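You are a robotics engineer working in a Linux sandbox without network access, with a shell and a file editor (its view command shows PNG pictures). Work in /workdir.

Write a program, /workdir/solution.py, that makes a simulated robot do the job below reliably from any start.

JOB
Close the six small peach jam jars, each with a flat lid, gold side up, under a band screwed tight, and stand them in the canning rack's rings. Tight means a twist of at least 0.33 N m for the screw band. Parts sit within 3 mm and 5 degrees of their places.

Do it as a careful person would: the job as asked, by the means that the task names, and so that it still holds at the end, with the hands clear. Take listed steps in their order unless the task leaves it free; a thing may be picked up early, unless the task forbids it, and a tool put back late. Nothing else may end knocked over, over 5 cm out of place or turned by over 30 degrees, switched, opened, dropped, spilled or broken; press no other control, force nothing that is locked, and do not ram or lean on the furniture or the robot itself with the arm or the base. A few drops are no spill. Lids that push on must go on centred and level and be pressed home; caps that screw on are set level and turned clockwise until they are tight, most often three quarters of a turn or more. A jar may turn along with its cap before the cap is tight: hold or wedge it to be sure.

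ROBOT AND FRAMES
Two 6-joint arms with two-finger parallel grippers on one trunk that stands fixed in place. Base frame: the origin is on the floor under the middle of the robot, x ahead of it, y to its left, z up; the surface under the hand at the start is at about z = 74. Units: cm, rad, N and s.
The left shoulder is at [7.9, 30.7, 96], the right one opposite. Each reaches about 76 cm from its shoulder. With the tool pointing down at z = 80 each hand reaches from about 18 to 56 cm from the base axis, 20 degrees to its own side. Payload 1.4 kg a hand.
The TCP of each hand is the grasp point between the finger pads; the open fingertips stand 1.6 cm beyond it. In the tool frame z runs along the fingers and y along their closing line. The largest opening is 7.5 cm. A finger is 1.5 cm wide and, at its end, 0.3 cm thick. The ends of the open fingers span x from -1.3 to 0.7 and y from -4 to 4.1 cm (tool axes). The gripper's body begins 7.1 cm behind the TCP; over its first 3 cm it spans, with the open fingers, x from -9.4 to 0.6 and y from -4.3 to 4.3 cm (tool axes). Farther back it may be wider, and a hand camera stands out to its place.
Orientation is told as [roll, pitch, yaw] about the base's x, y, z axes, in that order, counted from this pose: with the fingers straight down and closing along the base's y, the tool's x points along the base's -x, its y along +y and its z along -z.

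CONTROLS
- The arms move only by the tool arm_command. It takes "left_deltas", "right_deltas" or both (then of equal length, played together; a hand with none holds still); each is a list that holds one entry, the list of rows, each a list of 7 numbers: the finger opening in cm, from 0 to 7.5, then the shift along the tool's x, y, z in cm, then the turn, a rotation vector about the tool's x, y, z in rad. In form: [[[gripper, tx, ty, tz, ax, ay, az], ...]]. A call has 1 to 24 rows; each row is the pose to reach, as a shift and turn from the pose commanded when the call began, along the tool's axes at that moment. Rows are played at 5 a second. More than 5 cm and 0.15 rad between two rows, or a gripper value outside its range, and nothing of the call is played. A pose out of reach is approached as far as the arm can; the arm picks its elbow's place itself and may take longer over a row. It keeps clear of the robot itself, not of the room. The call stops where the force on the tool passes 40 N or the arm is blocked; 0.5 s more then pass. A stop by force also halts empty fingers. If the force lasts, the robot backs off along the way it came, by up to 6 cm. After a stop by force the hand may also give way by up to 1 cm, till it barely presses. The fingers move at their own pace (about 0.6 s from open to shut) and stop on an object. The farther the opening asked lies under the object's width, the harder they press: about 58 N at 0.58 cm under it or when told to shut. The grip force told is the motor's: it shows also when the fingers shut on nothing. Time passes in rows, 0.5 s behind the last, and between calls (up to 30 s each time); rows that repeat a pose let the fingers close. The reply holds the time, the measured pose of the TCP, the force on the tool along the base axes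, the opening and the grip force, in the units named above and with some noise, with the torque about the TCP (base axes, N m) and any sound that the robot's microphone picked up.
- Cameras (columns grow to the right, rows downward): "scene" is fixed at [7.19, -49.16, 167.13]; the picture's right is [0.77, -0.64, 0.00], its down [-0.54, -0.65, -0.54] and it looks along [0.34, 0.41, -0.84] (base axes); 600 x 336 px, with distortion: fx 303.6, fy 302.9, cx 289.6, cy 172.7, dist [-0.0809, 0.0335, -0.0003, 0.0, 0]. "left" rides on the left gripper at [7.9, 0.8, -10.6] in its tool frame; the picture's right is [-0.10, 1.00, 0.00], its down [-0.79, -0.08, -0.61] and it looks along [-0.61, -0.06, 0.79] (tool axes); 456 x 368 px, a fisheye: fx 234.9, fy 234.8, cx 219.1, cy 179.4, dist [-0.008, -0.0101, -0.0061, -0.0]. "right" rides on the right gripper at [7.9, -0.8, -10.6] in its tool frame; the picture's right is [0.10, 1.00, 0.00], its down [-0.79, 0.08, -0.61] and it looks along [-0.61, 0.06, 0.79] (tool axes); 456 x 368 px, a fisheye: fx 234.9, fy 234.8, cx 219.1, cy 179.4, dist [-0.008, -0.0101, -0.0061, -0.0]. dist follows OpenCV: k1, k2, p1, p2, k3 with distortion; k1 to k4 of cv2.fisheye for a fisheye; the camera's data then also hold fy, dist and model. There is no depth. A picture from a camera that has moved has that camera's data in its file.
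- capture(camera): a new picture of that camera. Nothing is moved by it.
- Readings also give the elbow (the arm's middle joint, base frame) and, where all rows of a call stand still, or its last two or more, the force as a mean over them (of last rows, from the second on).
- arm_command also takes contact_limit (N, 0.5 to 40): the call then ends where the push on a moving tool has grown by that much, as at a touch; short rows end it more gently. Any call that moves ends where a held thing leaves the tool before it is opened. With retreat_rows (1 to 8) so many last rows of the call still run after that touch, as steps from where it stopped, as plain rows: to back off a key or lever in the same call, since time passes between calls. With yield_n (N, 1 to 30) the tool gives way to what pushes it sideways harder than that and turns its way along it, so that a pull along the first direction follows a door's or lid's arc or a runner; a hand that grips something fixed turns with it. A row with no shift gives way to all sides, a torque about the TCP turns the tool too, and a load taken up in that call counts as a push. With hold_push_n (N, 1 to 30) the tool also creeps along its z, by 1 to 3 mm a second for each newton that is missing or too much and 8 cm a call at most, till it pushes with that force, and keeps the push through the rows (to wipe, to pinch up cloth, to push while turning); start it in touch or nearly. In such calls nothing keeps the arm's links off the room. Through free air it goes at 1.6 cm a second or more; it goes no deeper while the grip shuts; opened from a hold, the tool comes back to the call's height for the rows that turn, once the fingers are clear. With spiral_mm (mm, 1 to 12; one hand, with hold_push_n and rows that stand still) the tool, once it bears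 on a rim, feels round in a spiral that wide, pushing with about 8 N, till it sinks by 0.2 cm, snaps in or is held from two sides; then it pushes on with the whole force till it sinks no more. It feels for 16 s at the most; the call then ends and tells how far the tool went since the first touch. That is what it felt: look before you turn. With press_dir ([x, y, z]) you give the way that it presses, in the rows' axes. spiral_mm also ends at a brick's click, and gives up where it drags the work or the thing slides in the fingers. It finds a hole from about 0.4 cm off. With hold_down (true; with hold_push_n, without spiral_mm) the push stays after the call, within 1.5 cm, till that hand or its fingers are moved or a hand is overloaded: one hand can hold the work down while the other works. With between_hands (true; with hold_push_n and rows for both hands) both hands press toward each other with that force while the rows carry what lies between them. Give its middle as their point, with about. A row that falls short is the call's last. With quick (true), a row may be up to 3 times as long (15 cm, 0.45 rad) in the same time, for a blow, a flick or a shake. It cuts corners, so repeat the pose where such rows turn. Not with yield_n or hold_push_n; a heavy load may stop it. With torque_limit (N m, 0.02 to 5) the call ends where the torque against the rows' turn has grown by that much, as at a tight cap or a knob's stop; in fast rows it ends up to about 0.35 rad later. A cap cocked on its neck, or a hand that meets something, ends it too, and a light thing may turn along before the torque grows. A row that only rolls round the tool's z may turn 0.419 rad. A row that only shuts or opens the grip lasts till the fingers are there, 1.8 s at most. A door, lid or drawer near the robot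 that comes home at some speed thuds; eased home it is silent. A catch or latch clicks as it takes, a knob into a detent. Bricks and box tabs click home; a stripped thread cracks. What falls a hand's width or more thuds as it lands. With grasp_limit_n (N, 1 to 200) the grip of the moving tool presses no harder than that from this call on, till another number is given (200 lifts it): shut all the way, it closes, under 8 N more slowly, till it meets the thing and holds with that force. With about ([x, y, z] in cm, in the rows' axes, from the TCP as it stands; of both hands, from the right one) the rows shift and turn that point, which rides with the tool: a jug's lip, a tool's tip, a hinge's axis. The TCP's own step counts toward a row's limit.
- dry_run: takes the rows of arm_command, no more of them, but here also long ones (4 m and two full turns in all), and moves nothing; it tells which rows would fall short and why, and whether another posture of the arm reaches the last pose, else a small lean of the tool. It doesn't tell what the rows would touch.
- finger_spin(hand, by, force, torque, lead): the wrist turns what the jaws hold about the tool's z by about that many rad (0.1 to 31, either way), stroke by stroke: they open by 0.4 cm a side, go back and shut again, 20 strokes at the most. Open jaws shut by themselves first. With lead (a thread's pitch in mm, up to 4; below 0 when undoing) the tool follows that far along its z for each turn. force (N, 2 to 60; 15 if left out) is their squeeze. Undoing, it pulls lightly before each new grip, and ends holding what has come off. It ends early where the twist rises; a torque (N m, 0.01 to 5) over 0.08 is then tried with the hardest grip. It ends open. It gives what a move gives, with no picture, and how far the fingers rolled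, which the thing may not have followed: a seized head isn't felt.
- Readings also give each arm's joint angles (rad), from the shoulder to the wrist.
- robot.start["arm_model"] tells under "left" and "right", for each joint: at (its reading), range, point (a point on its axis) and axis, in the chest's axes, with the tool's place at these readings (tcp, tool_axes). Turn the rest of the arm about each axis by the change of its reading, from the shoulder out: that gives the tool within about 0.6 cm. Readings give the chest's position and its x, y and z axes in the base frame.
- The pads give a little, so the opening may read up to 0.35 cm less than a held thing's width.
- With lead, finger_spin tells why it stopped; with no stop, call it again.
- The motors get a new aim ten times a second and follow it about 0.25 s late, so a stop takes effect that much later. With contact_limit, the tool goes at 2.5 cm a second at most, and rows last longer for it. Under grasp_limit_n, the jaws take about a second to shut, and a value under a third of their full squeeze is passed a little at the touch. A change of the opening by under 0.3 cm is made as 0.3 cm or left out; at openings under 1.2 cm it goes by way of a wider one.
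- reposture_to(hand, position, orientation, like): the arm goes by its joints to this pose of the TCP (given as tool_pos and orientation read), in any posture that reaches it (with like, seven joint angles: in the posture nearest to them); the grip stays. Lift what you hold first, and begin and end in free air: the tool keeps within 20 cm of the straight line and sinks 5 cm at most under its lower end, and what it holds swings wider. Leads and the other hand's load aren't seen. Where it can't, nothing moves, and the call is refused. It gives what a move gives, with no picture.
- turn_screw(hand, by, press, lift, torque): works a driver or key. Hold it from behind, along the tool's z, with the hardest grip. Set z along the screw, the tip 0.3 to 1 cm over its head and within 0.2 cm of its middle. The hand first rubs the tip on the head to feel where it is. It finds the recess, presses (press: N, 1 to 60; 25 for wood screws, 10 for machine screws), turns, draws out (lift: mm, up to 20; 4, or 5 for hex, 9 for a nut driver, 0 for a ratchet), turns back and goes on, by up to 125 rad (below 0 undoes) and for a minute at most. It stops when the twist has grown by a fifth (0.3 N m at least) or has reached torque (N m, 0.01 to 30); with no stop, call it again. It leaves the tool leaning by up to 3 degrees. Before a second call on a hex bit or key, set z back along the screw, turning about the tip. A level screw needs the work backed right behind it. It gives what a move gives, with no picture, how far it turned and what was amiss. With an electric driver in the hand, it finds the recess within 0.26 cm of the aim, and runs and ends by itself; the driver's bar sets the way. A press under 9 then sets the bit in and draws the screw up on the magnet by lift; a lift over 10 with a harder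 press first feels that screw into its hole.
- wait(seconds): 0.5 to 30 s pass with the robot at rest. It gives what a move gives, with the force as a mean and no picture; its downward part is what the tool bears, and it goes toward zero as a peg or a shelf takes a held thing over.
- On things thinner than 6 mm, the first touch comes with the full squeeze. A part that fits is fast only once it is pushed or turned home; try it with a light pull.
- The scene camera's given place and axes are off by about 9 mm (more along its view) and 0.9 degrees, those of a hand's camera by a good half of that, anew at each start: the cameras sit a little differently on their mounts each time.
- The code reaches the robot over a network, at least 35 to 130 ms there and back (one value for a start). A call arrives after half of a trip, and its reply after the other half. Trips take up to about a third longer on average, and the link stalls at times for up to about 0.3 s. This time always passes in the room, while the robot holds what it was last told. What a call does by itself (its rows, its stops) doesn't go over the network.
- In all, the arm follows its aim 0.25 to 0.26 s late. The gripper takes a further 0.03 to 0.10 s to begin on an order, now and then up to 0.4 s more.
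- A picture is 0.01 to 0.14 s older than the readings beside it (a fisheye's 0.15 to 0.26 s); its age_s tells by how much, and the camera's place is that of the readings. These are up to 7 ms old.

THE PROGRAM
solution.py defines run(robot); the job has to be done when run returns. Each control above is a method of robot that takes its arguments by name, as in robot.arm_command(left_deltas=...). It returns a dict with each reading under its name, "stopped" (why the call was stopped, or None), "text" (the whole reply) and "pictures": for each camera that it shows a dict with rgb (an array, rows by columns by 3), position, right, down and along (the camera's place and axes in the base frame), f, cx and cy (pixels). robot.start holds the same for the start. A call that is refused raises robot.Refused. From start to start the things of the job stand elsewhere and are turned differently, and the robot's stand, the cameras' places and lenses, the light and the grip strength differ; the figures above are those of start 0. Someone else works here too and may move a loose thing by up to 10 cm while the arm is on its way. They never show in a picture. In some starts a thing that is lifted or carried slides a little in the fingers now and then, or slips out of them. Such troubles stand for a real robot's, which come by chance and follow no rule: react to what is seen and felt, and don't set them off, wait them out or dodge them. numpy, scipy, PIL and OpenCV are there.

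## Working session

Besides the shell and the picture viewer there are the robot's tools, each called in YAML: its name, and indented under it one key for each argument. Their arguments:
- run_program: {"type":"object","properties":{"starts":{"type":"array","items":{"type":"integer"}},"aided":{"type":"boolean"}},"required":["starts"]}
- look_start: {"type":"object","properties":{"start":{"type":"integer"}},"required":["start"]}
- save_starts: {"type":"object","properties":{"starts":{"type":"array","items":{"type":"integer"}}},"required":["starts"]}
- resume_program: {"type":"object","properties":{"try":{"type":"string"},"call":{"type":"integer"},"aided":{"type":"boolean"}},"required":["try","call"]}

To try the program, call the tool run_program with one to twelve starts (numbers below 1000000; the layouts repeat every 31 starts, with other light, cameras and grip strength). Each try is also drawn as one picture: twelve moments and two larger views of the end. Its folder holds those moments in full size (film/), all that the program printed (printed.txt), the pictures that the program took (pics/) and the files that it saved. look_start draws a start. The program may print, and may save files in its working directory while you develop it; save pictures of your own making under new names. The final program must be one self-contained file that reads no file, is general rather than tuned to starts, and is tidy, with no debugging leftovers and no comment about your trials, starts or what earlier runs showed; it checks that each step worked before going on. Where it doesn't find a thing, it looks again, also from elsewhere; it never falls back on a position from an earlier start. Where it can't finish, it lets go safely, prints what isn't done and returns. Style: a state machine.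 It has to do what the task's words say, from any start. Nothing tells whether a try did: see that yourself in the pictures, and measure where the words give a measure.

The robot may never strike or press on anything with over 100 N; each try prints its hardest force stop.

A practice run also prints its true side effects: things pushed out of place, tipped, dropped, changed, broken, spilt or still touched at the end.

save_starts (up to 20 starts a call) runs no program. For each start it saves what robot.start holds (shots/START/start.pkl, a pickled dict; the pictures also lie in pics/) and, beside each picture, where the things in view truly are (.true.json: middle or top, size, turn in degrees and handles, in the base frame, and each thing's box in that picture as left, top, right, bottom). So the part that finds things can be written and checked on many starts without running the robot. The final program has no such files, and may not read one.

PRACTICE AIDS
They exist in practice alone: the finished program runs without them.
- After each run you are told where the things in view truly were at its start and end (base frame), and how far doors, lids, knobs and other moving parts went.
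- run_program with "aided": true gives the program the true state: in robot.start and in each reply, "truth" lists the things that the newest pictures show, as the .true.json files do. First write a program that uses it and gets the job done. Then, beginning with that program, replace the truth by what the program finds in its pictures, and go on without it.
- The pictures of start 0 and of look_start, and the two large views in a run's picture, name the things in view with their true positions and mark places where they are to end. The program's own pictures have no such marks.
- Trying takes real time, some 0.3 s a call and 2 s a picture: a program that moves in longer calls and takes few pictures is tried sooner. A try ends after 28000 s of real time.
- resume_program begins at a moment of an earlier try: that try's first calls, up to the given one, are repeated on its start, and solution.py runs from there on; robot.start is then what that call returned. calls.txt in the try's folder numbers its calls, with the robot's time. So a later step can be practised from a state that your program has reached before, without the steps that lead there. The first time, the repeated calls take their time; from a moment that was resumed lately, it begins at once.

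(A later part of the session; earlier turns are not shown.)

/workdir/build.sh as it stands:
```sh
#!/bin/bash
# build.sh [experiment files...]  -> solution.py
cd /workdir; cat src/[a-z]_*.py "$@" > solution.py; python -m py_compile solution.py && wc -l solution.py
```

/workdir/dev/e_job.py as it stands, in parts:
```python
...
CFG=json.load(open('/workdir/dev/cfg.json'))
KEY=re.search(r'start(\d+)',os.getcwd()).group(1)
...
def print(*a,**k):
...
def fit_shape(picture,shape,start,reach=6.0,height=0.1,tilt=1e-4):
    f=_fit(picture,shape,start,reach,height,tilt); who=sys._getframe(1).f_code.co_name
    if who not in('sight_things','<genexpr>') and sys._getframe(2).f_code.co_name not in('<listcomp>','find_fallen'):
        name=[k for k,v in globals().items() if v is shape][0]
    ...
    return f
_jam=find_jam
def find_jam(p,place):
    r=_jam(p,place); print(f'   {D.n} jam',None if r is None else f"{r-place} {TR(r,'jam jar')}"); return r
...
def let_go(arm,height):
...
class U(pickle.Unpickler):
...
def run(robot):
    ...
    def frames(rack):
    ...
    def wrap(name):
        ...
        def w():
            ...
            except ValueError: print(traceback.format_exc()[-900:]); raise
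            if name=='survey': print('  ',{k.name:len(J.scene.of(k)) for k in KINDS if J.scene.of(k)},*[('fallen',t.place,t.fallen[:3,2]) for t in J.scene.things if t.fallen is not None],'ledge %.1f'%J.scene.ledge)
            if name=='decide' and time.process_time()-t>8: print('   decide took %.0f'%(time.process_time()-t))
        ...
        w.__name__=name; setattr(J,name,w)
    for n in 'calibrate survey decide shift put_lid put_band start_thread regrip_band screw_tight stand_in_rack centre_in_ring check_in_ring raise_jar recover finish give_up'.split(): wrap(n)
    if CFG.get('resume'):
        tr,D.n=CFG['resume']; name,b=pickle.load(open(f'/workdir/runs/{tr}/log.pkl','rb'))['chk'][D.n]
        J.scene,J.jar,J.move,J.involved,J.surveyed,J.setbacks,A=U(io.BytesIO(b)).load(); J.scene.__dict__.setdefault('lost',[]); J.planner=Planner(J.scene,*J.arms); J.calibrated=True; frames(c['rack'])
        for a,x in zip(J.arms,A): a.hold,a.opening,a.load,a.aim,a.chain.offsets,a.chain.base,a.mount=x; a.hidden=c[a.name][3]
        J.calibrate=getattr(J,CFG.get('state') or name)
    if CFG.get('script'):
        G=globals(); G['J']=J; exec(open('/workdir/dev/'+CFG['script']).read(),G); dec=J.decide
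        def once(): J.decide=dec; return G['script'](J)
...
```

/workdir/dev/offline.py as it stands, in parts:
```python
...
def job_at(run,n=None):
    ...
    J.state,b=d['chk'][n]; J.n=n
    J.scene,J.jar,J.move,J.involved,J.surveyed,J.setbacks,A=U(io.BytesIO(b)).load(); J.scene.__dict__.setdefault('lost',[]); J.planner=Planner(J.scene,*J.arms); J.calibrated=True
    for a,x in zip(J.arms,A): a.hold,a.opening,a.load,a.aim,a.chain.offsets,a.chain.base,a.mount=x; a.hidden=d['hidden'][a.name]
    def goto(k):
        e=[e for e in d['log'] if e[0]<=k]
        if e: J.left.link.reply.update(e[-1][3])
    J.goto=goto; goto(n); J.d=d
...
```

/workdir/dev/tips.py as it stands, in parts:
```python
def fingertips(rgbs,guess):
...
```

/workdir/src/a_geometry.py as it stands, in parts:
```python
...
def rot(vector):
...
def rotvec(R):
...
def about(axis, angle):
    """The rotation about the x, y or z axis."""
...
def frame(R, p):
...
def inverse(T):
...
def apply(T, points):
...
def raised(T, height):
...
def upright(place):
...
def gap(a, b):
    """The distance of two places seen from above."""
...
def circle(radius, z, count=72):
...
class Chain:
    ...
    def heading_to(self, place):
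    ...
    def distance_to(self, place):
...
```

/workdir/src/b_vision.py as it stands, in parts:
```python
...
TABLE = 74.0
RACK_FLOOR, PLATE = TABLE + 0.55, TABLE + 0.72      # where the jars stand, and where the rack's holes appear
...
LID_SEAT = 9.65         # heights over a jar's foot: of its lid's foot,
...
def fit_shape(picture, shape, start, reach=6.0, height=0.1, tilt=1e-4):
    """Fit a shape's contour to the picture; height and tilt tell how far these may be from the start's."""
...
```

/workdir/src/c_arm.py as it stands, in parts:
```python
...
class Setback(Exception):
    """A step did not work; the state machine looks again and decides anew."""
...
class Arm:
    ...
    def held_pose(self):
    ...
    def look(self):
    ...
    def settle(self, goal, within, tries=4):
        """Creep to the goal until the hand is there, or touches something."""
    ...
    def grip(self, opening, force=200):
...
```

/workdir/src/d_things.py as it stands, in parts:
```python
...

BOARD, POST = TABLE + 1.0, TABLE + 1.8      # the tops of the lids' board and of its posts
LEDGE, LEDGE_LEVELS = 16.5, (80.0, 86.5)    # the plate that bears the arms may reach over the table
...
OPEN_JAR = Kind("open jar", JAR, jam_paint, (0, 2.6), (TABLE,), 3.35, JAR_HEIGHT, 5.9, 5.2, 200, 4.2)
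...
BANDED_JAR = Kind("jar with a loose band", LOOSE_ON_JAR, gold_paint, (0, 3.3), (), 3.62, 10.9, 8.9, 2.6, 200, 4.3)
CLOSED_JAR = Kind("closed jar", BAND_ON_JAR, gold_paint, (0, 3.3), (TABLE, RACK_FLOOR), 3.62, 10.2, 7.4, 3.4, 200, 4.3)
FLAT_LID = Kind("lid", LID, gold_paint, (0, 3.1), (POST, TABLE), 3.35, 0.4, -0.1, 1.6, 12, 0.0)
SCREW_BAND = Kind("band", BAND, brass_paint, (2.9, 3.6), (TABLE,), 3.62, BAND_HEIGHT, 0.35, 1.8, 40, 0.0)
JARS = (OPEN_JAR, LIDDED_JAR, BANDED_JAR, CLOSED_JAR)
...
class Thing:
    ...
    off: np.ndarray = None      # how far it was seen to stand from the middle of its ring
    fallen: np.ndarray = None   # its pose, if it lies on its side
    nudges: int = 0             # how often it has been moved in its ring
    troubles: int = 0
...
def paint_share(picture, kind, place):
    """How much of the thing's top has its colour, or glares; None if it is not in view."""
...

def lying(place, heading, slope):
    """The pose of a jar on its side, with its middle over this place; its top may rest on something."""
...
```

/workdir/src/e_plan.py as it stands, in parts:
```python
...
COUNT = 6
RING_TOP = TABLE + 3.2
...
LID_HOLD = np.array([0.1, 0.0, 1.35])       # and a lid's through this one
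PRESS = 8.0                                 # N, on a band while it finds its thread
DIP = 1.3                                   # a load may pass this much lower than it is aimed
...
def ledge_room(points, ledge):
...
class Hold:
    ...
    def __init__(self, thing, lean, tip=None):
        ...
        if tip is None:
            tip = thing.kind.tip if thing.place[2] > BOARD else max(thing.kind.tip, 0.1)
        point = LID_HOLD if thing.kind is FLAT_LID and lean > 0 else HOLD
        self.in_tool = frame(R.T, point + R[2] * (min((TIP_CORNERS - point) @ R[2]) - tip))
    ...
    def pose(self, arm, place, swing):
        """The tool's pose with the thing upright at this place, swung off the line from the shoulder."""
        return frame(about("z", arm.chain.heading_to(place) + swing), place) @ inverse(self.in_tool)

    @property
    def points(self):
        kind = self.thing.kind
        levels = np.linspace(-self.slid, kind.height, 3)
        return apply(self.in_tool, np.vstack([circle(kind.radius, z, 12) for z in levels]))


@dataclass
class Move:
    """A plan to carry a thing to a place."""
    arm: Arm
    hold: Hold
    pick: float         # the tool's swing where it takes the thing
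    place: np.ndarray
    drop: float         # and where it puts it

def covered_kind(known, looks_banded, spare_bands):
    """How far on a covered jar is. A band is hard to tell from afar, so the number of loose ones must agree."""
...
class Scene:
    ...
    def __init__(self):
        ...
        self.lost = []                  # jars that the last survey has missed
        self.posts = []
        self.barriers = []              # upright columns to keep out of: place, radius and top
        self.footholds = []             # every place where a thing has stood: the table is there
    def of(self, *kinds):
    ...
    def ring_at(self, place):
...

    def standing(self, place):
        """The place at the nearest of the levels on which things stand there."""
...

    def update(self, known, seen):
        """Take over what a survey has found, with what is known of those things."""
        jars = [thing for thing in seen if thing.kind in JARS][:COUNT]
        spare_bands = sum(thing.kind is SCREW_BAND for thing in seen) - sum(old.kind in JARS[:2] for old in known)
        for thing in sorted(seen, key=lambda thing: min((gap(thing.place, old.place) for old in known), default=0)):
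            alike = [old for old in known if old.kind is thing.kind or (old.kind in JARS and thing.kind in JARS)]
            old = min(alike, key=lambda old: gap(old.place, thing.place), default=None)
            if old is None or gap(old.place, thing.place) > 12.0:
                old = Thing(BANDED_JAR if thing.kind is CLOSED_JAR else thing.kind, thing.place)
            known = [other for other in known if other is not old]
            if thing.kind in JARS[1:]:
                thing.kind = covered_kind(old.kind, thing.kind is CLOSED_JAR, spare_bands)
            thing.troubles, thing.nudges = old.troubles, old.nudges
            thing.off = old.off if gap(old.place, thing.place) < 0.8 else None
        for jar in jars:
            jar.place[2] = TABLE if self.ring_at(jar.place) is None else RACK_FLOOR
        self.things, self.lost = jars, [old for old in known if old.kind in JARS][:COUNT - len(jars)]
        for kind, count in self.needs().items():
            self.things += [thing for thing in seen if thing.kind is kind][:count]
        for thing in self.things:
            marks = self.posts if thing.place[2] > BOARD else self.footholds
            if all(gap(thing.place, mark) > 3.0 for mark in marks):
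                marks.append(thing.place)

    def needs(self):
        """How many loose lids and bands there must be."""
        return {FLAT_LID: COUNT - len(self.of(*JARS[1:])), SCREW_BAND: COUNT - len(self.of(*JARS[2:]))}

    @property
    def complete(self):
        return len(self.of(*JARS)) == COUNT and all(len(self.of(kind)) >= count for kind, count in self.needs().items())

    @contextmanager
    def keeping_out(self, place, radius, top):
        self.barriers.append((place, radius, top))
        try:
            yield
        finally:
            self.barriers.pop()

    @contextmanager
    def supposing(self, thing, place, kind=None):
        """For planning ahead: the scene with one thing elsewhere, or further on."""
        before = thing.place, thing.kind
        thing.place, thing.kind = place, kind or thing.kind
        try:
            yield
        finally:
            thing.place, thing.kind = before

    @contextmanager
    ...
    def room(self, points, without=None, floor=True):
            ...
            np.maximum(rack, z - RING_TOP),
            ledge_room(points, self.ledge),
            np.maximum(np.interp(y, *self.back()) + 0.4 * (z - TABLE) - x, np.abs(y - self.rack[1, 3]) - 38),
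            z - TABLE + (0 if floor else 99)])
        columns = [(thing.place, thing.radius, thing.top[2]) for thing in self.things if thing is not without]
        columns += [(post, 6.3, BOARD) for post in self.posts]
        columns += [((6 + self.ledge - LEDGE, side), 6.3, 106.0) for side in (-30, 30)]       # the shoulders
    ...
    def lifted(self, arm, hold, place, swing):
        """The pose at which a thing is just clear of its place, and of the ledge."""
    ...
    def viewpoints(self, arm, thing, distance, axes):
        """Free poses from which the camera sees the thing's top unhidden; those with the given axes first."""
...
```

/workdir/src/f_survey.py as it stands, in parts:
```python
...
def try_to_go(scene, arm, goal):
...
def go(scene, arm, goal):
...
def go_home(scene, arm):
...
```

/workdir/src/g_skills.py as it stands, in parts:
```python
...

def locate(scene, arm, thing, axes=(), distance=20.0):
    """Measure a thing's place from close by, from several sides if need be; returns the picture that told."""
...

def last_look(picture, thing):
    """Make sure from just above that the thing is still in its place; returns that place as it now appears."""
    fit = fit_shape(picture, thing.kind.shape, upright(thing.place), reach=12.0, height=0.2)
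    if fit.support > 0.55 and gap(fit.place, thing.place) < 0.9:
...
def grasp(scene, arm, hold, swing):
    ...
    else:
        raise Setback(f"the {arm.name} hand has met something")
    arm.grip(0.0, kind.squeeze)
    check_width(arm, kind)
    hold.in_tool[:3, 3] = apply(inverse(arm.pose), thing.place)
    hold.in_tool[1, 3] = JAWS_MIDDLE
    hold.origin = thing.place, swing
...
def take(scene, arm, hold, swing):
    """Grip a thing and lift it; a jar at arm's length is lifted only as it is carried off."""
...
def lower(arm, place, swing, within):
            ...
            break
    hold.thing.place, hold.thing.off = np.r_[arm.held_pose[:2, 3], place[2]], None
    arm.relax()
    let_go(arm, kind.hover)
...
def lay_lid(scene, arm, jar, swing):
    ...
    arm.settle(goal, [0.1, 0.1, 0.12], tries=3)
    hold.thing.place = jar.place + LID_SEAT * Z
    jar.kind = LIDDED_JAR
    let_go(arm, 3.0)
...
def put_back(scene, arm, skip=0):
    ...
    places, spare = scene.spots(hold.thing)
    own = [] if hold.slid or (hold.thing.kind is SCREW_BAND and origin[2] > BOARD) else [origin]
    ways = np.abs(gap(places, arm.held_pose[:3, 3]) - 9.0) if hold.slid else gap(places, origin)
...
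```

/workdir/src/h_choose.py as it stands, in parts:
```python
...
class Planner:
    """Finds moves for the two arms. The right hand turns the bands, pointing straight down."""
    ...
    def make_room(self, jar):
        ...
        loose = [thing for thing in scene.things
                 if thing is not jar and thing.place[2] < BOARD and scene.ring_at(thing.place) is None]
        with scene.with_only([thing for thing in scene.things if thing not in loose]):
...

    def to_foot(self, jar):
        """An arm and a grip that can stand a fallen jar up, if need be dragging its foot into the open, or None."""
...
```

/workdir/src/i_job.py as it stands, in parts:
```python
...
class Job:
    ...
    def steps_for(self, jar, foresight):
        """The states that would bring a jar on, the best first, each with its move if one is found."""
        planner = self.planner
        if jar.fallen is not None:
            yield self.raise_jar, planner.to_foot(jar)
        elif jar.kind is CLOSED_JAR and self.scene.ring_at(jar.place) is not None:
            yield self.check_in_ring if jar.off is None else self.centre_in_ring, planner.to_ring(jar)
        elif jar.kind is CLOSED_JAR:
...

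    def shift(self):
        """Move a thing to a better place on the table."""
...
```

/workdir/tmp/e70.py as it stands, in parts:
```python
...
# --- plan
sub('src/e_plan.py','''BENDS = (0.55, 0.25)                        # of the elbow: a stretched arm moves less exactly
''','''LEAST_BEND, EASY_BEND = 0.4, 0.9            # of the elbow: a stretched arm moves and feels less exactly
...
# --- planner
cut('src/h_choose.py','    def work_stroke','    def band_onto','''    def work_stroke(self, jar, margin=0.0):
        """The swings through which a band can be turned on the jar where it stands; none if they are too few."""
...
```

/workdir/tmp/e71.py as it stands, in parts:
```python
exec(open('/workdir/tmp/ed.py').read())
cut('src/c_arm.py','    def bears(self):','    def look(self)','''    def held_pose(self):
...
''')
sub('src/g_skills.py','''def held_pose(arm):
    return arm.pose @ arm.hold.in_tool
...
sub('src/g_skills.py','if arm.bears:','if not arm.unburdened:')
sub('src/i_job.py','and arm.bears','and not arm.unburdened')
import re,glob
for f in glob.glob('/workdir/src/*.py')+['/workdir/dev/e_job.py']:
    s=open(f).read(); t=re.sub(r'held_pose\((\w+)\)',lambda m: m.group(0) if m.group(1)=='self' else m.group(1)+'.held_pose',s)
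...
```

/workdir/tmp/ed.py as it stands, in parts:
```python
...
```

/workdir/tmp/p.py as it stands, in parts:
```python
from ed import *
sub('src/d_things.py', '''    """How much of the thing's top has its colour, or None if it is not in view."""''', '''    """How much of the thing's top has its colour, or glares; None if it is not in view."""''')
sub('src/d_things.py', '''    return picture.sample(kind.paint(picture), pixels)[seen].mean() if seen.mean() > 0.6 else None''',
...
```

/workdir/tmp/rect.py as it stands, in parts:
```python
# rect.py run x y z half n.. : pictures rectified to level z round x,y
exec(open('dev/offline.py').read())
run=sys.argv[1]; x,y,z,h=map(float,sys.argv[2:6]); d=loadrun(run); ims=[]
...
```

View /workdir/tmp/a.png

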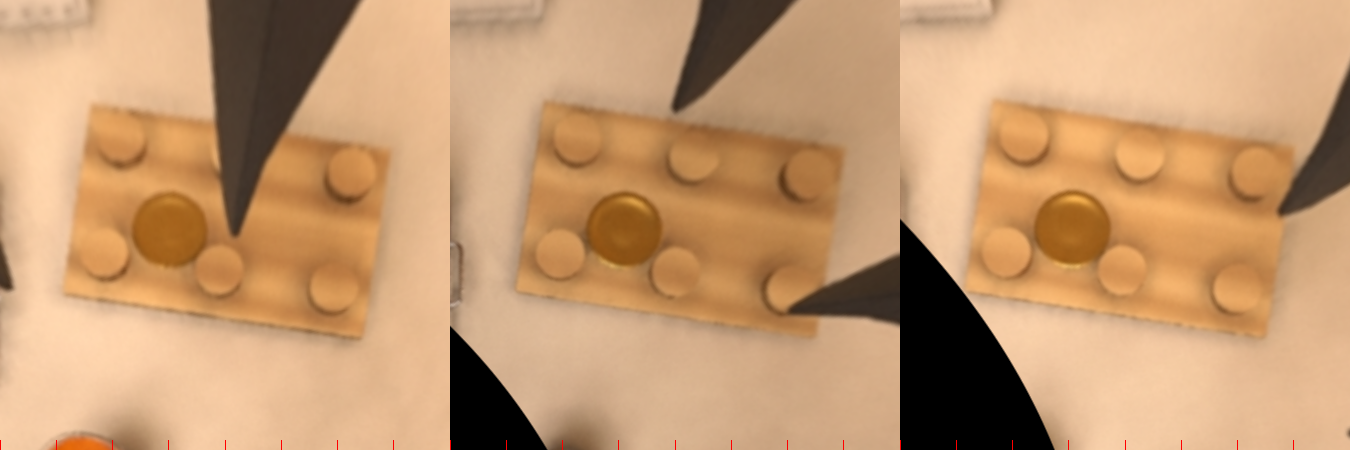

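```bash
cd /workdir; tar czf bak/$(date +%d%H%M).tgz src dev tmp/*.py
python3 - <<'E'
exec(open('tmp/ed.py').read())
D='src/d_things.py'; P='src/e_plan.py'; G='src/g_skills.py'; H='src/h_choose.py'; J='src/i_job.py'
sub(D,"BOARD, POST = TABLE + 1.0, TABLE + 1.8      # the tops of the lids' board and of its posts",
      "BOARD, POST = TABLE + 0.8, TABLE + 1.8      # the tops of the lids' board and of its posts")
sub(D,"""    fallen: np.ndarray = None   # its pose, if it lies on its side
""","""    fallen: np.ndarray = None   # a jar's pose, if it lies on its side
    slope: np.ndarray = None    # how a lid or band is turned, if it lies askew or on top of another
    doubtful: bool = False      # it has yet to be seen from close by how it lies
""")
sub(D,"""    @property
    def top(self):
        return self.place + (self.kind.height if self.fallen is None else 6.8 + 9.0 * abs(self.fallen[2, 2])) * Z
""","""    @property
    def pose(self):
        return upright(self.place) if self.slope is None else frame(self.slope, self.place)

    @property
    def top(self):
        if self.fallen is not None:
            return self.place + (6.8 + 9.0 * abs(self.fallen[2, 2])) * Z
        return self.place + (self.kind.height + self.radius * np.hypot(*self.pose[:2, 2])) * Z

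    @property
    def stray(self):
        \"\"\"Whether it is a lid that has no post under it to leave room for the fingertips.\"\"\"
        return self.kind is FLAT_LID and (self.slope is not None or self.place[2] < POST - 0.5)
""")
sub(D,'''def lying(place, heading, slope):''','''def find_pose(pictures, thing):
    """The pose of a lid or band that may lie askew, at any level, on which close pictures agree; or None."""
    def merit(fits):
        poses = np.array([fit.pose for fit in fits])
        return np.mean([fit.support for fit in fits]) - np.sum(np.std(poses[:, :3, 2:], axis=0) * [1.0, 0.2])

    turns = [np.zeros(3), *circle(0.3, 0.0, 6)]
    starts = [frame(rot(turn), [*thing.place[:2], level]) for turn, level in product(turns, (BOARD, POST))]
    guesses = [fit_shape(picture, thing.kind.shape, start, 18.0, 0.5, 0.15) for picture in pictures for start in starts]
    trials = [[fit_shape(picture, thing.kind.shape, guess.pose, 6.0, 0.3, 0.1) for picture in pictures]
              for guess in sorted(guesses, key=lambda guess: -guess.support)[:10]]
    fits = max(trials, key=merit, default=None)
    if fits is None or merit(fits) < 0.45:
        return None
    poses = np.array([fit.pose for fit in fits])
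    return frame(rot(rotvec(poses[:, :3, :3]).mean(axis=0)), poses[:, :3, 3].mean(axis=0))


def lying(place, heading, slope):''')
# plan
sub(P,"""            tip = thing.kind.tip if thing.place[2] > BOARD else max(thing.kind.tip, 0.1)
""","""            tip = STRAY_TIP if thing.stray else thing.kind.tip
""")
sub(P,"""PRESS = 8.0 ""","""STRAY_TIP = 0.3                             # from this height over a stray lid's foot the fingertips feel their way down
PRESS = 8.0 """)
sub(P,"""        \"\"\"The tool's pose with the thing upright at this place, swung off the line from the shoulder.\"\"\"
        return frame(about("z", arm.chain.heading_to(place) + swing), place) @ inverse(self.in_tool)
""","""        \"\"\"The tool's pose with the thing at this place, upright or as it lies, swung off the line from the shoulder.\"\"\"
        slope = self.thing.pose[:3, :3] if np.array_equal(place, self.thing.place) else np.eye(3)
        return frame(slope @ about("z", arm.chain.heading_to(place) + swing), place) @ inverse(self.in_tool)
""")
sub(P,"""        self.posts = []
""","""        self.posts, self.board = [], None      # the board's pose, and half its length and width
""")
cut(P,"    def standing(self, place):","    @property\n    def front",'''    def off_board(self, places):
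        if self.board is None:
            return np.full(np.shape(places)[:-1], np.inf)
        return (np.abs(apply(inverse(self.board[0]), places)[..., :2]) - self.board[1]).max(axis=-1)

    def standing(self, place):
        """The place at the nearest of the levels on which things stand there."""
        ground = BOARD if self.off_board(place) < 0 else TABLE if self.ring_at(place) is None else RACK_FLOOR
        levels = np.array([ground, POST, TABLE + LID_SEAT])
        return np.r_[place[:2], levels[np.argmin(np.abs(levels - place[2]))]]

''')
cut(P,"    def update(self, known, seen):","    def needs(self):",'''    def update(self, known, seen):
        """Take over what a survey has found, with what is known of those things."""
        jars, untouched = [thing for thing in seen if thing.kind in JARS][:COUNT], not known
        spare_bands = sum(thing.kind is SCREW_BAND for thing in seen) - sum(old.kind in JARS[:2] for old in known)
        for thing in sorted(seen, key=lambda thing: min((gap(thing.place, old.place) for old in known), default=0)):
            alike = [old for old in known if old.kind is thing.kind or (old.kind in JARS and thing.kind in JARS)]
            old = min(alike, key=lambda old: gap(old.place, thing.place), default=None)
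            if old is None or gap(old.place, thing.place) > 12.0:
                old = Thing(BANDED_JAR if thing.kind is CLOSED_JAR else thing.kind, thing.place)
                old.doubtful = thing.stray or not untouched
            known = [other for other in known if other is not old]
            thing.troubles, thing.nudges = old.troubles, old.nudges
            thing.off = old.off if gap(old.place, thing.place) < 0.8 else None
            if thing.kind in JARS:
                thing.place[2] = TABLE if self.ring_at(thing.place) is None else RACK_FLOOR
                if thing.kind is not OPEN_JAR:
                    thing.kind = covered_kind(old.kind, thing.kind is CLOSED_JAR, spare_bands)
            elif old.doubtful or old.troubles or gap(old.place, thing.place) > 1.5:
                thing.doubtful = True
            else:
                thing.place, thing.slope = old.place, old.slope
        self.things, self.lost = jars, [old for old in known if old.kind in JARS][:COUNT - len(jars)]
        for kind, count in self.needs().items():
            self.things += [thing for thing in seen if thing.kind is kind][:count]
        for thing in self.things:
            if not thing.doubtful:
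                self.mark(thing.place)

    def lay(self, thing, pose):
        """Take over how a lid or band was found to lie."""
        place = self.standing(pose[:3, 3])
        if np.hypot(*pose[:2, 2]) < 0.08 and abs(place[2] - pose[2, 3]) < 0.35:
            thing.place, thing.slope = place, None
            self.mark(place)
        else:
            thing.place, thing.slope = pose[:3, 3], pose[:3, :3]

    def mark(self, place):
        """Keep in mind that a thing has stood here, on a post or on the table."""
        if place[2] < BOARD and all(gap(place, mark) > 3.0 for mark in self.footholds):
            self.footholds.append(place)
        elif place[2] == POST and len(self.posts) < COUNT and all(gap(place, post) > 8.0 for post in self.posts):
            self.posts.append(place)
            middle, size, turn = cv2.minAreaRect(np.array(self.posts, np.float32)[:, :2].copy())
            self.board = frame(about("z", np.radians(turn)), [*middle, BOARD]), np.array(size) / 2 + 3.8

''')
sub(P,"""        before = thing.place, thing.kind
        thing.place, thing.kind = place, kind or thing.kind
        try:
            yield
        finally:
            thing.place, thing.kind = before
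""","""        before = thing.place, thing.kind, thing.slope
        thing.place, thing.kind, thing.slope = place, kind or thing.kind, None
        try:
            yield
        finally:
            thing.place, thing.kind, thing.slope = before
""")
sub(P,"""            ledge_room(points, self.ledge),
""","""            np.maximum(self.off_board(points), z - BOARD),
            ledge_room(points, self.ledge),
""")
sub(P,"[(post, 6.3, BOARD) for post in self.posts]","[(post, 2.3, POST) for post in self.posts]")
# skills
cut(G,"def locate(scene, arm, thing","def last_look",'''def close_views(scene, arm, thing, axes=(), distance=20.0):
    """Pictures of a thing from close by, from up to three sides."""
    cameras = []
    for view in scene.viewpoints(arm, thing, distance, axes):
        camera = apply(view, arm.mount[:3, 3])
        if all(gap(camera, other) > 7.0 for other in cameras) and try_to_go(scene, arm, view):
            yield arm.look()
            cameras.append(camera)
            if len(cameras) == 3:
                return


def locate(scene, arm, thing, axes=(), distance=20.0):
    """Measure a thing's place from close by; returns the picture that told."""
    start = upright(scene.standing(thing.place)) if thing.slope is None else thing.pose
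    for picture in close_views(scene, arm, thing, axes, distance):
        fit = fit_shape(picture, thing.kind.shape, start, reach=12.0, height=0.15)
        painted = paint_share(picture, thing.kind, fit.place) or 0.0
        if fit.support > 0.6 and fit.seen > 0.6 and painted > 0.4 and gap(fit.place, thing.place) < 1.5:
            thing.place = fit.place
            return picture
    raise Setback(f"the {thing.kind.name} is not where it was")


''')
sub(G,"fit_shape(picture, thing.kind.shape, upright(thing.place), reach=12.0, height=0.2)","fit_shape(picture, thing.kind.shape, thing.pose, reach=12.0, height=0.2)")
sub(G,"""        raise Setback(f"the {arm.name} hand has met something")
    arm.grip(0.0, kind.squeeze)
""","""        raise Setback(f"the {arm.name} hand has met something")
    if thing.stray:
        arm.settle(raised(hold.pose(arm, thing.place, swing), -STRAY_TIP - 0.15), [0.2, 0.15, 0.12], tries=3)
    arm.grip(0.0, kind.squeeze)
""")
sub(G,"""    hold.thing.place, hold.thing.off = np.r_[arm.held_pose[:2, 3], place[2]], None
""","""    hold.thing.place, hold.thing.off, hold.thing.slope = np.r_[arm.held_pose[:2, 3], place[2]], None, None
""")
sub(G,"""    hold.thing.place = jar.place + LID_SEAT * Z
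""","""    hold.thing.place, hold.thing.slope = jar.place + LID_SEAT * Z, None
""")
sub(G,"(hold.thing.kind is SCREW_BAND and origin[2] > BOARD)","(hold.thing.kind is SCREW_BAND and origin[2] > RING_TOP)")
# planner
sub(H,"""                 if thing is not jar and thing.place[2] < BOARD and scene.ring_at(thing.place) is None]""",
      """                 if thing is not jar and scene.off_board(thing.place) > 0 and scene.ring_at(thing.place) is None]""")
sub(H,'''    def to_foot(self, jar):''','''    def tidy_up(self):
        """A move of a lid that lies askew on to a free post, or of such a band on to the table, or None."""
        scene = self.scene
        askew = [thing for thing in scene.things if thing.slope is not None and thing.troubles < 5]
        for thing in sorted(askew, key=lambda thing: -thing.place[2]):
            others = [other for other in scene.things if other is not thing]
            posts = [post for post in scene.posts if all(gap(post, other.place) > 7.5 for other in others)]
            moves = scene.moves(self.nearer_first(thing.place), thing, sorted(posts, key=lambda post: post[0]))
            move = next(moves, None) if thing.kind is FLAT_LID else self.bring_out([thing], self.is_at_hand)
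            if move is not None:
                return move
        return None

    def to_foot(self, jar):''')
# job
sub(J,"""        planner = self.planner
        if jar.fallen is not None:
""","""        planner = self.planner
        yield self.examine, next((thing for thing in self.scene.things if thing.doubtful), None)
        yield self.shift, planner.tidy_up()
        if jar.fallen is not None:
""")
sub(J,'''    def shift(self):''','''    def examine(self):
        """See how a lid or band lies that has turned up in a new place, or has given trouble."""
        thing = self.move
        thing.doubtful = False
        for arm in self.planner.nearer_first(thing.place):
            self.begin(arm, thing)
            pose = find_pose(list(close_views(self.scene, arm, thing)), thing)
            if pose is not None:
                self.scene.lay(thing, pose)
                return self.decide
        thing.troubles += 1
        return self.decide

    def shift(self):''')
E
grep -n "BOARD" src/*.py | cut -c1-170; grep -n -A6 "^def circle\|^def upright\|^def gap\|^def rotvec" src/a_geometry.py
```

```text
src/d_things.py:3:BOARD, POST = TABLE + 0.8, TABLE + 1.8      # the tops of the lids' board and of its posts
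src/d_things.py:154:    starts = [frame(rot(turn), [*thing.place[:2], level]) for turn, level in product(turns, (BOARD, POST))]
src/e_plan.py:118:        ground = BOARD if self.off_board(place) < 0 else TABLE if self.ring_at(place) is None else RACK_FLOOR
src/e_plan.py:166:        if place[2] < BOARD and all(gap(place, mark) > 3.0 for mark in self.footholds):
src/e_plan.py:171:            self.board = frame(about("z", np.radians(turn)), [*middle, BOARD]), np.array(size) / 2 + 3.8
src/e_plan.py:214:            np.maximum(self.off_board(points), z - BOARD),
31:def rotvec(R):
32-    return Rotation.from_matrix(R).as_rotvec()
33-
34-
35-def about(axis, angle):
36-    """The rotation about the x, y or z axis."""
37-    K, angle = CROSS["xyz".index(axis)], np.asarray(angle, float)[..., None, None]
--
65:def upright(place):
66-    return frame(np.eye(3), place)
67-
68-
69-def turned(T, R):
70-    """T turned where it is."""
71-    return frame(R @ T[:3, :3], T[:3, 3])
--
84:def gap(a, b):
85-    """The distance of two places seen from above."""
86-    step = np.subtract(a, b)
87-    return np.hypot(step[..., 0], step[..., 1])
88-
89-
90-def ramp(values, low, high):
--
94:def circle(radius, z, count=72):
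95-    a = np.arange(count) * 2 * np.pi / count
96-    return np.c_[radius * np.cos(a), radius * np.sin(a), np.full(count, z)]
97-
98-
99-# ---------------------------------------------------------------- kinematics
100-
```

```bash
cd /workdir; python3 - <<'E'
exec(open('tmp/ed.py').read())
E_='dev/e_job.py'
sub(E_,"'calibrate survey decide shift ","'calibrate survey decide examine shift ")
sub(E_,"J.calibrated=True; frames(c['rack'])\n","J.calibrated=True; frames(c['rack'])\n        if 'board' not in J.scene.__dict__:\n            posts,J.scene.posts,J.scene.board=J.scene.posts,[],None\n            for p in posts: J.scene.mark(np.r_[p[:2],POST])\n")
sub(E_,"if who not in('sight_things','<genexpr>') and sys._getframe(2).f_code.co_name not in('<listcomp>','find_fallen'):","if who not in('sight_things','<genexpr>','find_pose','<listcomp>') and sys._getframe(2).f_code.co_name not in('<listcomp>','find_fallen'):")
sub(E_,"_jam=find_jam\n","""_fp=find_pose
def find_pose(pictures,thing):
    T=_fp(pictures,thing); L=[t for t in D.job.left.link.reply.get('truth') or [] if thing.kind.name in t['name']]
    t=min(L,key=lambda t:gap(apply(D.M,t['centre']),thing.place),default=None)
    print(f'   {D.n} POSE {thing.kind.name} from {thing.place} n{len(pictures)}',None if T is None else f"{apply(T,thing.kind.height/2*Z)} tilt {np.degrees(np.arccos(T[2,2])):.0f}",'' if t is None else f"true {apply(D.M,t['centre'])} {t['tilt']}")
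    return T
_jam=find_jam
""")
sub(E_,"for t in J.scene.things if t.fallen is not None],","for t in J.scene.things if t.fallen is not None],'doubtful',sum(t.doubtful for t in J.scene.things),")
sub('dev/offline.py',"J.planner=Planner(J.scene,*J.arms); J.calibrated=True\n","J.planner=Planner(J.scene,*J.arms); J.calibrated=True\n    if 'board' not in J.scene.__dict__:\n        posts,J.scene.posts,J.scene.board=J.scene.posts,[],None\n        for p in posts: J.scene.mark(np.r_[p[:2],POST])\n")
E
cat > dev/s_drop.py <<'E'
def script(J):
    sc=J.scene; V=CFG.get('v',{}); rng=np.random.default_rng(int(KEY)+1000*V.get('seed',0))
    def carry_on(state):
        while state is not None and (state.__name__ in('recover','survey','decide','examine') or (state.__name__=='shift' and J.move.hold.thing.slope is not None)) and J.setbacks<6:
            try: state=state()
            except Setback as e:
                print('x:',state.__name__,e); J.setbacks+=1
                for t in J.involved: t.troubles+=1
                J.involved=[]; state=J.recover
    while any(t.doubtful for t in sc.things): J.move=[t for t in sc.things if t.doubtful][0]; J.examine()
    def drop(thing,targets):
        for target in targets:
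            m=next(sc.moves(J.planner.nearer_first(thing.place),thing,[target]),None)
            if m: break
        else: print('x: no drop'); return
        J.begin(m.arm); take(sc,m.arm,m.hold,m.pick); go(sc,m.arm,sc.lifted(m.arm,m.hold,m.place,m.drop)); print('x: drop',thing.kind.name,m.arm.held_pose[:3,3])
        let_go(m.arm,2.0); thing.place=np.r_[m.place[:2],thing.place[2]]; thing.troubles+=1
    def around(c,lo,hi,z):
        for _ in range(30):
            a=rng.uniform(0,2*np.pi); r=rng.uniform(lo,hi); p=np.array([c[0]+r*np.cos(a),c[1]+r*np.sin(a),rng.uniform(*z)])
            if p[0]>sc.front+4 and min(gap(p,j.place) for j in sc.of(*JARS))>9 and abs(p[1]-sc.rack[1,3])<50: yield p
    lids=sorted(sc.of(FLAT_LID),key=lambda t:J.right.chain.distance_to(t.place))
    for k in rng.permutation(5)[:V.get('lids',2)]: drop(lids[k],around(lids[k].place.copy(),2.5,8,(76,82)))
    bands=sorted(sc.of(SCREW_BAND),key=lambda t:J.right.chain.distance_to(t.place))
    for k in range(V.get('bands',1)):
        c=bands[k+2].place if (k+int(KEY))%2 else min(sc.posts,key=lambda p:gap(p,bands[k].place))
        drop(bands[k],around(c.copy(),3.5,6.5,(76,82)))
    carry_on(J.recover)
    for lid in [t for t in sc.of(FLAT_LID) if t.stray]:
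        posts=[p for p in sc.posts if all(gap(p,o.place)>7.5 for o in sc.things if o is not lid)]
        J.move=next(sc.moves(J.planner.nearer_first(lid.place),lid,posts),None); print('x: flat stray',lid.place,lid.slope is not None,J.move is not None)
        if J.move:
            try: J.shift()
            except Setback as e: print('x:',e); J.clear_hands()
    print('x: end',[(t.kind.name,t.place,t.slope is not None) for t in sc.things if t.stray or t.slope is not None],len(sc.of(FLAT_LID)),len(sc.of(SCREW_BAND)))
    for a in J.arms: go_home(sc,a)
    return None
E
echo '{"cache":true,"extra":true,"max_calls":700,"max_setbacks":6,"script":"s_drop.py","v":{"lids":2,"bands":1}}' > dev/cfg.json
./build.sh dev/e_job.py; cat tmp/fake.py | head -60
```

```text
2574 solution.py
# kinematic stand-in for the robot, to catch plain bugs: perfect arms, no pictures
exec(open('tmp/plan_sim.py').read().split("if __name__")[0])
def fake(s):
    J,_=job_of(s); link=J.left.link; N=[0]; g=globals()
    def call(control,**kw):
        N[0]+=1
        for a in J.arms:
            if f'{a.name}_deltas' in kw:
                rows=np.array(kw[f'{a.name}_deltas'][0]); assert 1<=len(rows)<=24
                Ts=frame(Rotation.from_rotvec(rows[:,4:]).as_matrix(),rows[:,1:4]); P=np.vstack([np.eye(4)[None],Ts]); D=inverse(P[:-1])@P[1:]
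                st,tu=np.linalg.norm(D[:,:3,3],axis=1).max(),np.linalg.norm(rotvec(D[:,:3,:3]),axis=1).max()
                if st>4.9 or tu>0.148: print('BIG ROW',st,tu,sys._getframe(3).f_code.co_name,sys._getframe(4).f_code.co_name)
                a.cmd=getattr(a,'cmd',a.read_pose)@Ts[-1]; q=a.chain.read_joints(a.cmd); q0=q
                for _ in range(4): q=q0+a.load*a.chain.levers(q)[1]/STIFFNESS
                T=a.chain.read_pose(q) if a.aim is None and sys._getframe(3).f_code.co_name not in('press_down','turn_band') else a.read_pose
                if sys._getframe(3).f_code.co_name=='turn_band': T=a.chain.read_pose(a.chain.true_joints(sys._getframe(2).f_locals['poses'][-1]))
                link.reply[a.name+'_tool_pos']=T[:3,3]; link.reply[a.name+'_orientation']=Rotation.from_matrix(T[:3,:3]@TOOL_DOWN).as_euler('xyz'); link.reply[a.name+'_contact_force']=[0,0,-a.load]
                link.reply[a.name+'_finger_gap']=7.5 if rows[-1,0] else 6.85; link.reply[a.name+'_wrist_torque']=[0,0,1 if a.name=='right' else -1]
        return {'stopped':'torque' if 'torque_limit' in kw else None,'text':''}
    link.call=call
    class Pic: pass
    def look(a): N[0]+=1; p=Pic(); p.tool=a.pose; p.pose=a.pose@a.mount; return p
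    Arm.look=look
    g.update(fit_shape=lambda p,sh,start,*a,**k:Fit(start,1,1),paint_share=lambda *a:1,find_jam=lambda p,x:x,rack_holes=lambda p:[],rack_shift=lambda *a:None,find_ledge=lambda p:J.scene.ledge,sight_things=lambda p:[],calibrate_arms=lambda sc,a:sc.rack,find_things=lambda *a:[Thing(CLOSED_JAR if t.kind is BANDED_JAR else t.kind,t.place.copy()) for t in J.scene.things])
    t=time.time(); J.run(); print(s,'calls',N[0],'%.0fs'%(time.time()-t))
for s in sys.argv[1:]: fake(int(s))
```

```bash
cd /workdir; grep -n "posts\|update" tmp/plan_sim.py | cut -c1-220; (timeout 550 python3 tmp/fake.py 13 0 1 2>&1 | cut -c1-100 | sort | uniq -c | head -12) & (timeout 550 python3 tmp/fake.py 2 3 5 2>&1 | cut -c1-100 | sort | uniq -c | head -12) & (timeout 550 python3 tmp/fake.py 6 8 10 2>&1 | cut -c1-100 | sort | uniq -c | head -12) &  (timeout 550 python3 tmp/fake.py 12 14 19 2>&1 | cut -c1-100 | sort | uniq -c | head -12); wait
```

```text
9:    J.scene.update([],th); return J,J.scene.complete
      1 2 calls 964 23s
      1 3 calls 942 21s
      1 5 calls 934 21s
      3 All six jars are closed tight and stand in the rack.
      1 10 calls 945 20s
      1 6 calls 959 24s
      1 8 calls 942 25s
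      3 All six jars are closed tight and stand in the rack.
      1 12 calls 910 20s
      1 14 calls 1038 51s
      1 19 calls 931 14s
      3 All six jars are closed tight and stand in the rack.
      1 0 calls 912 9s
      1 1 calls 944 9s
      1 13 calls 990 82s
      3 All six jars are closed tight and stand in the rack.
```

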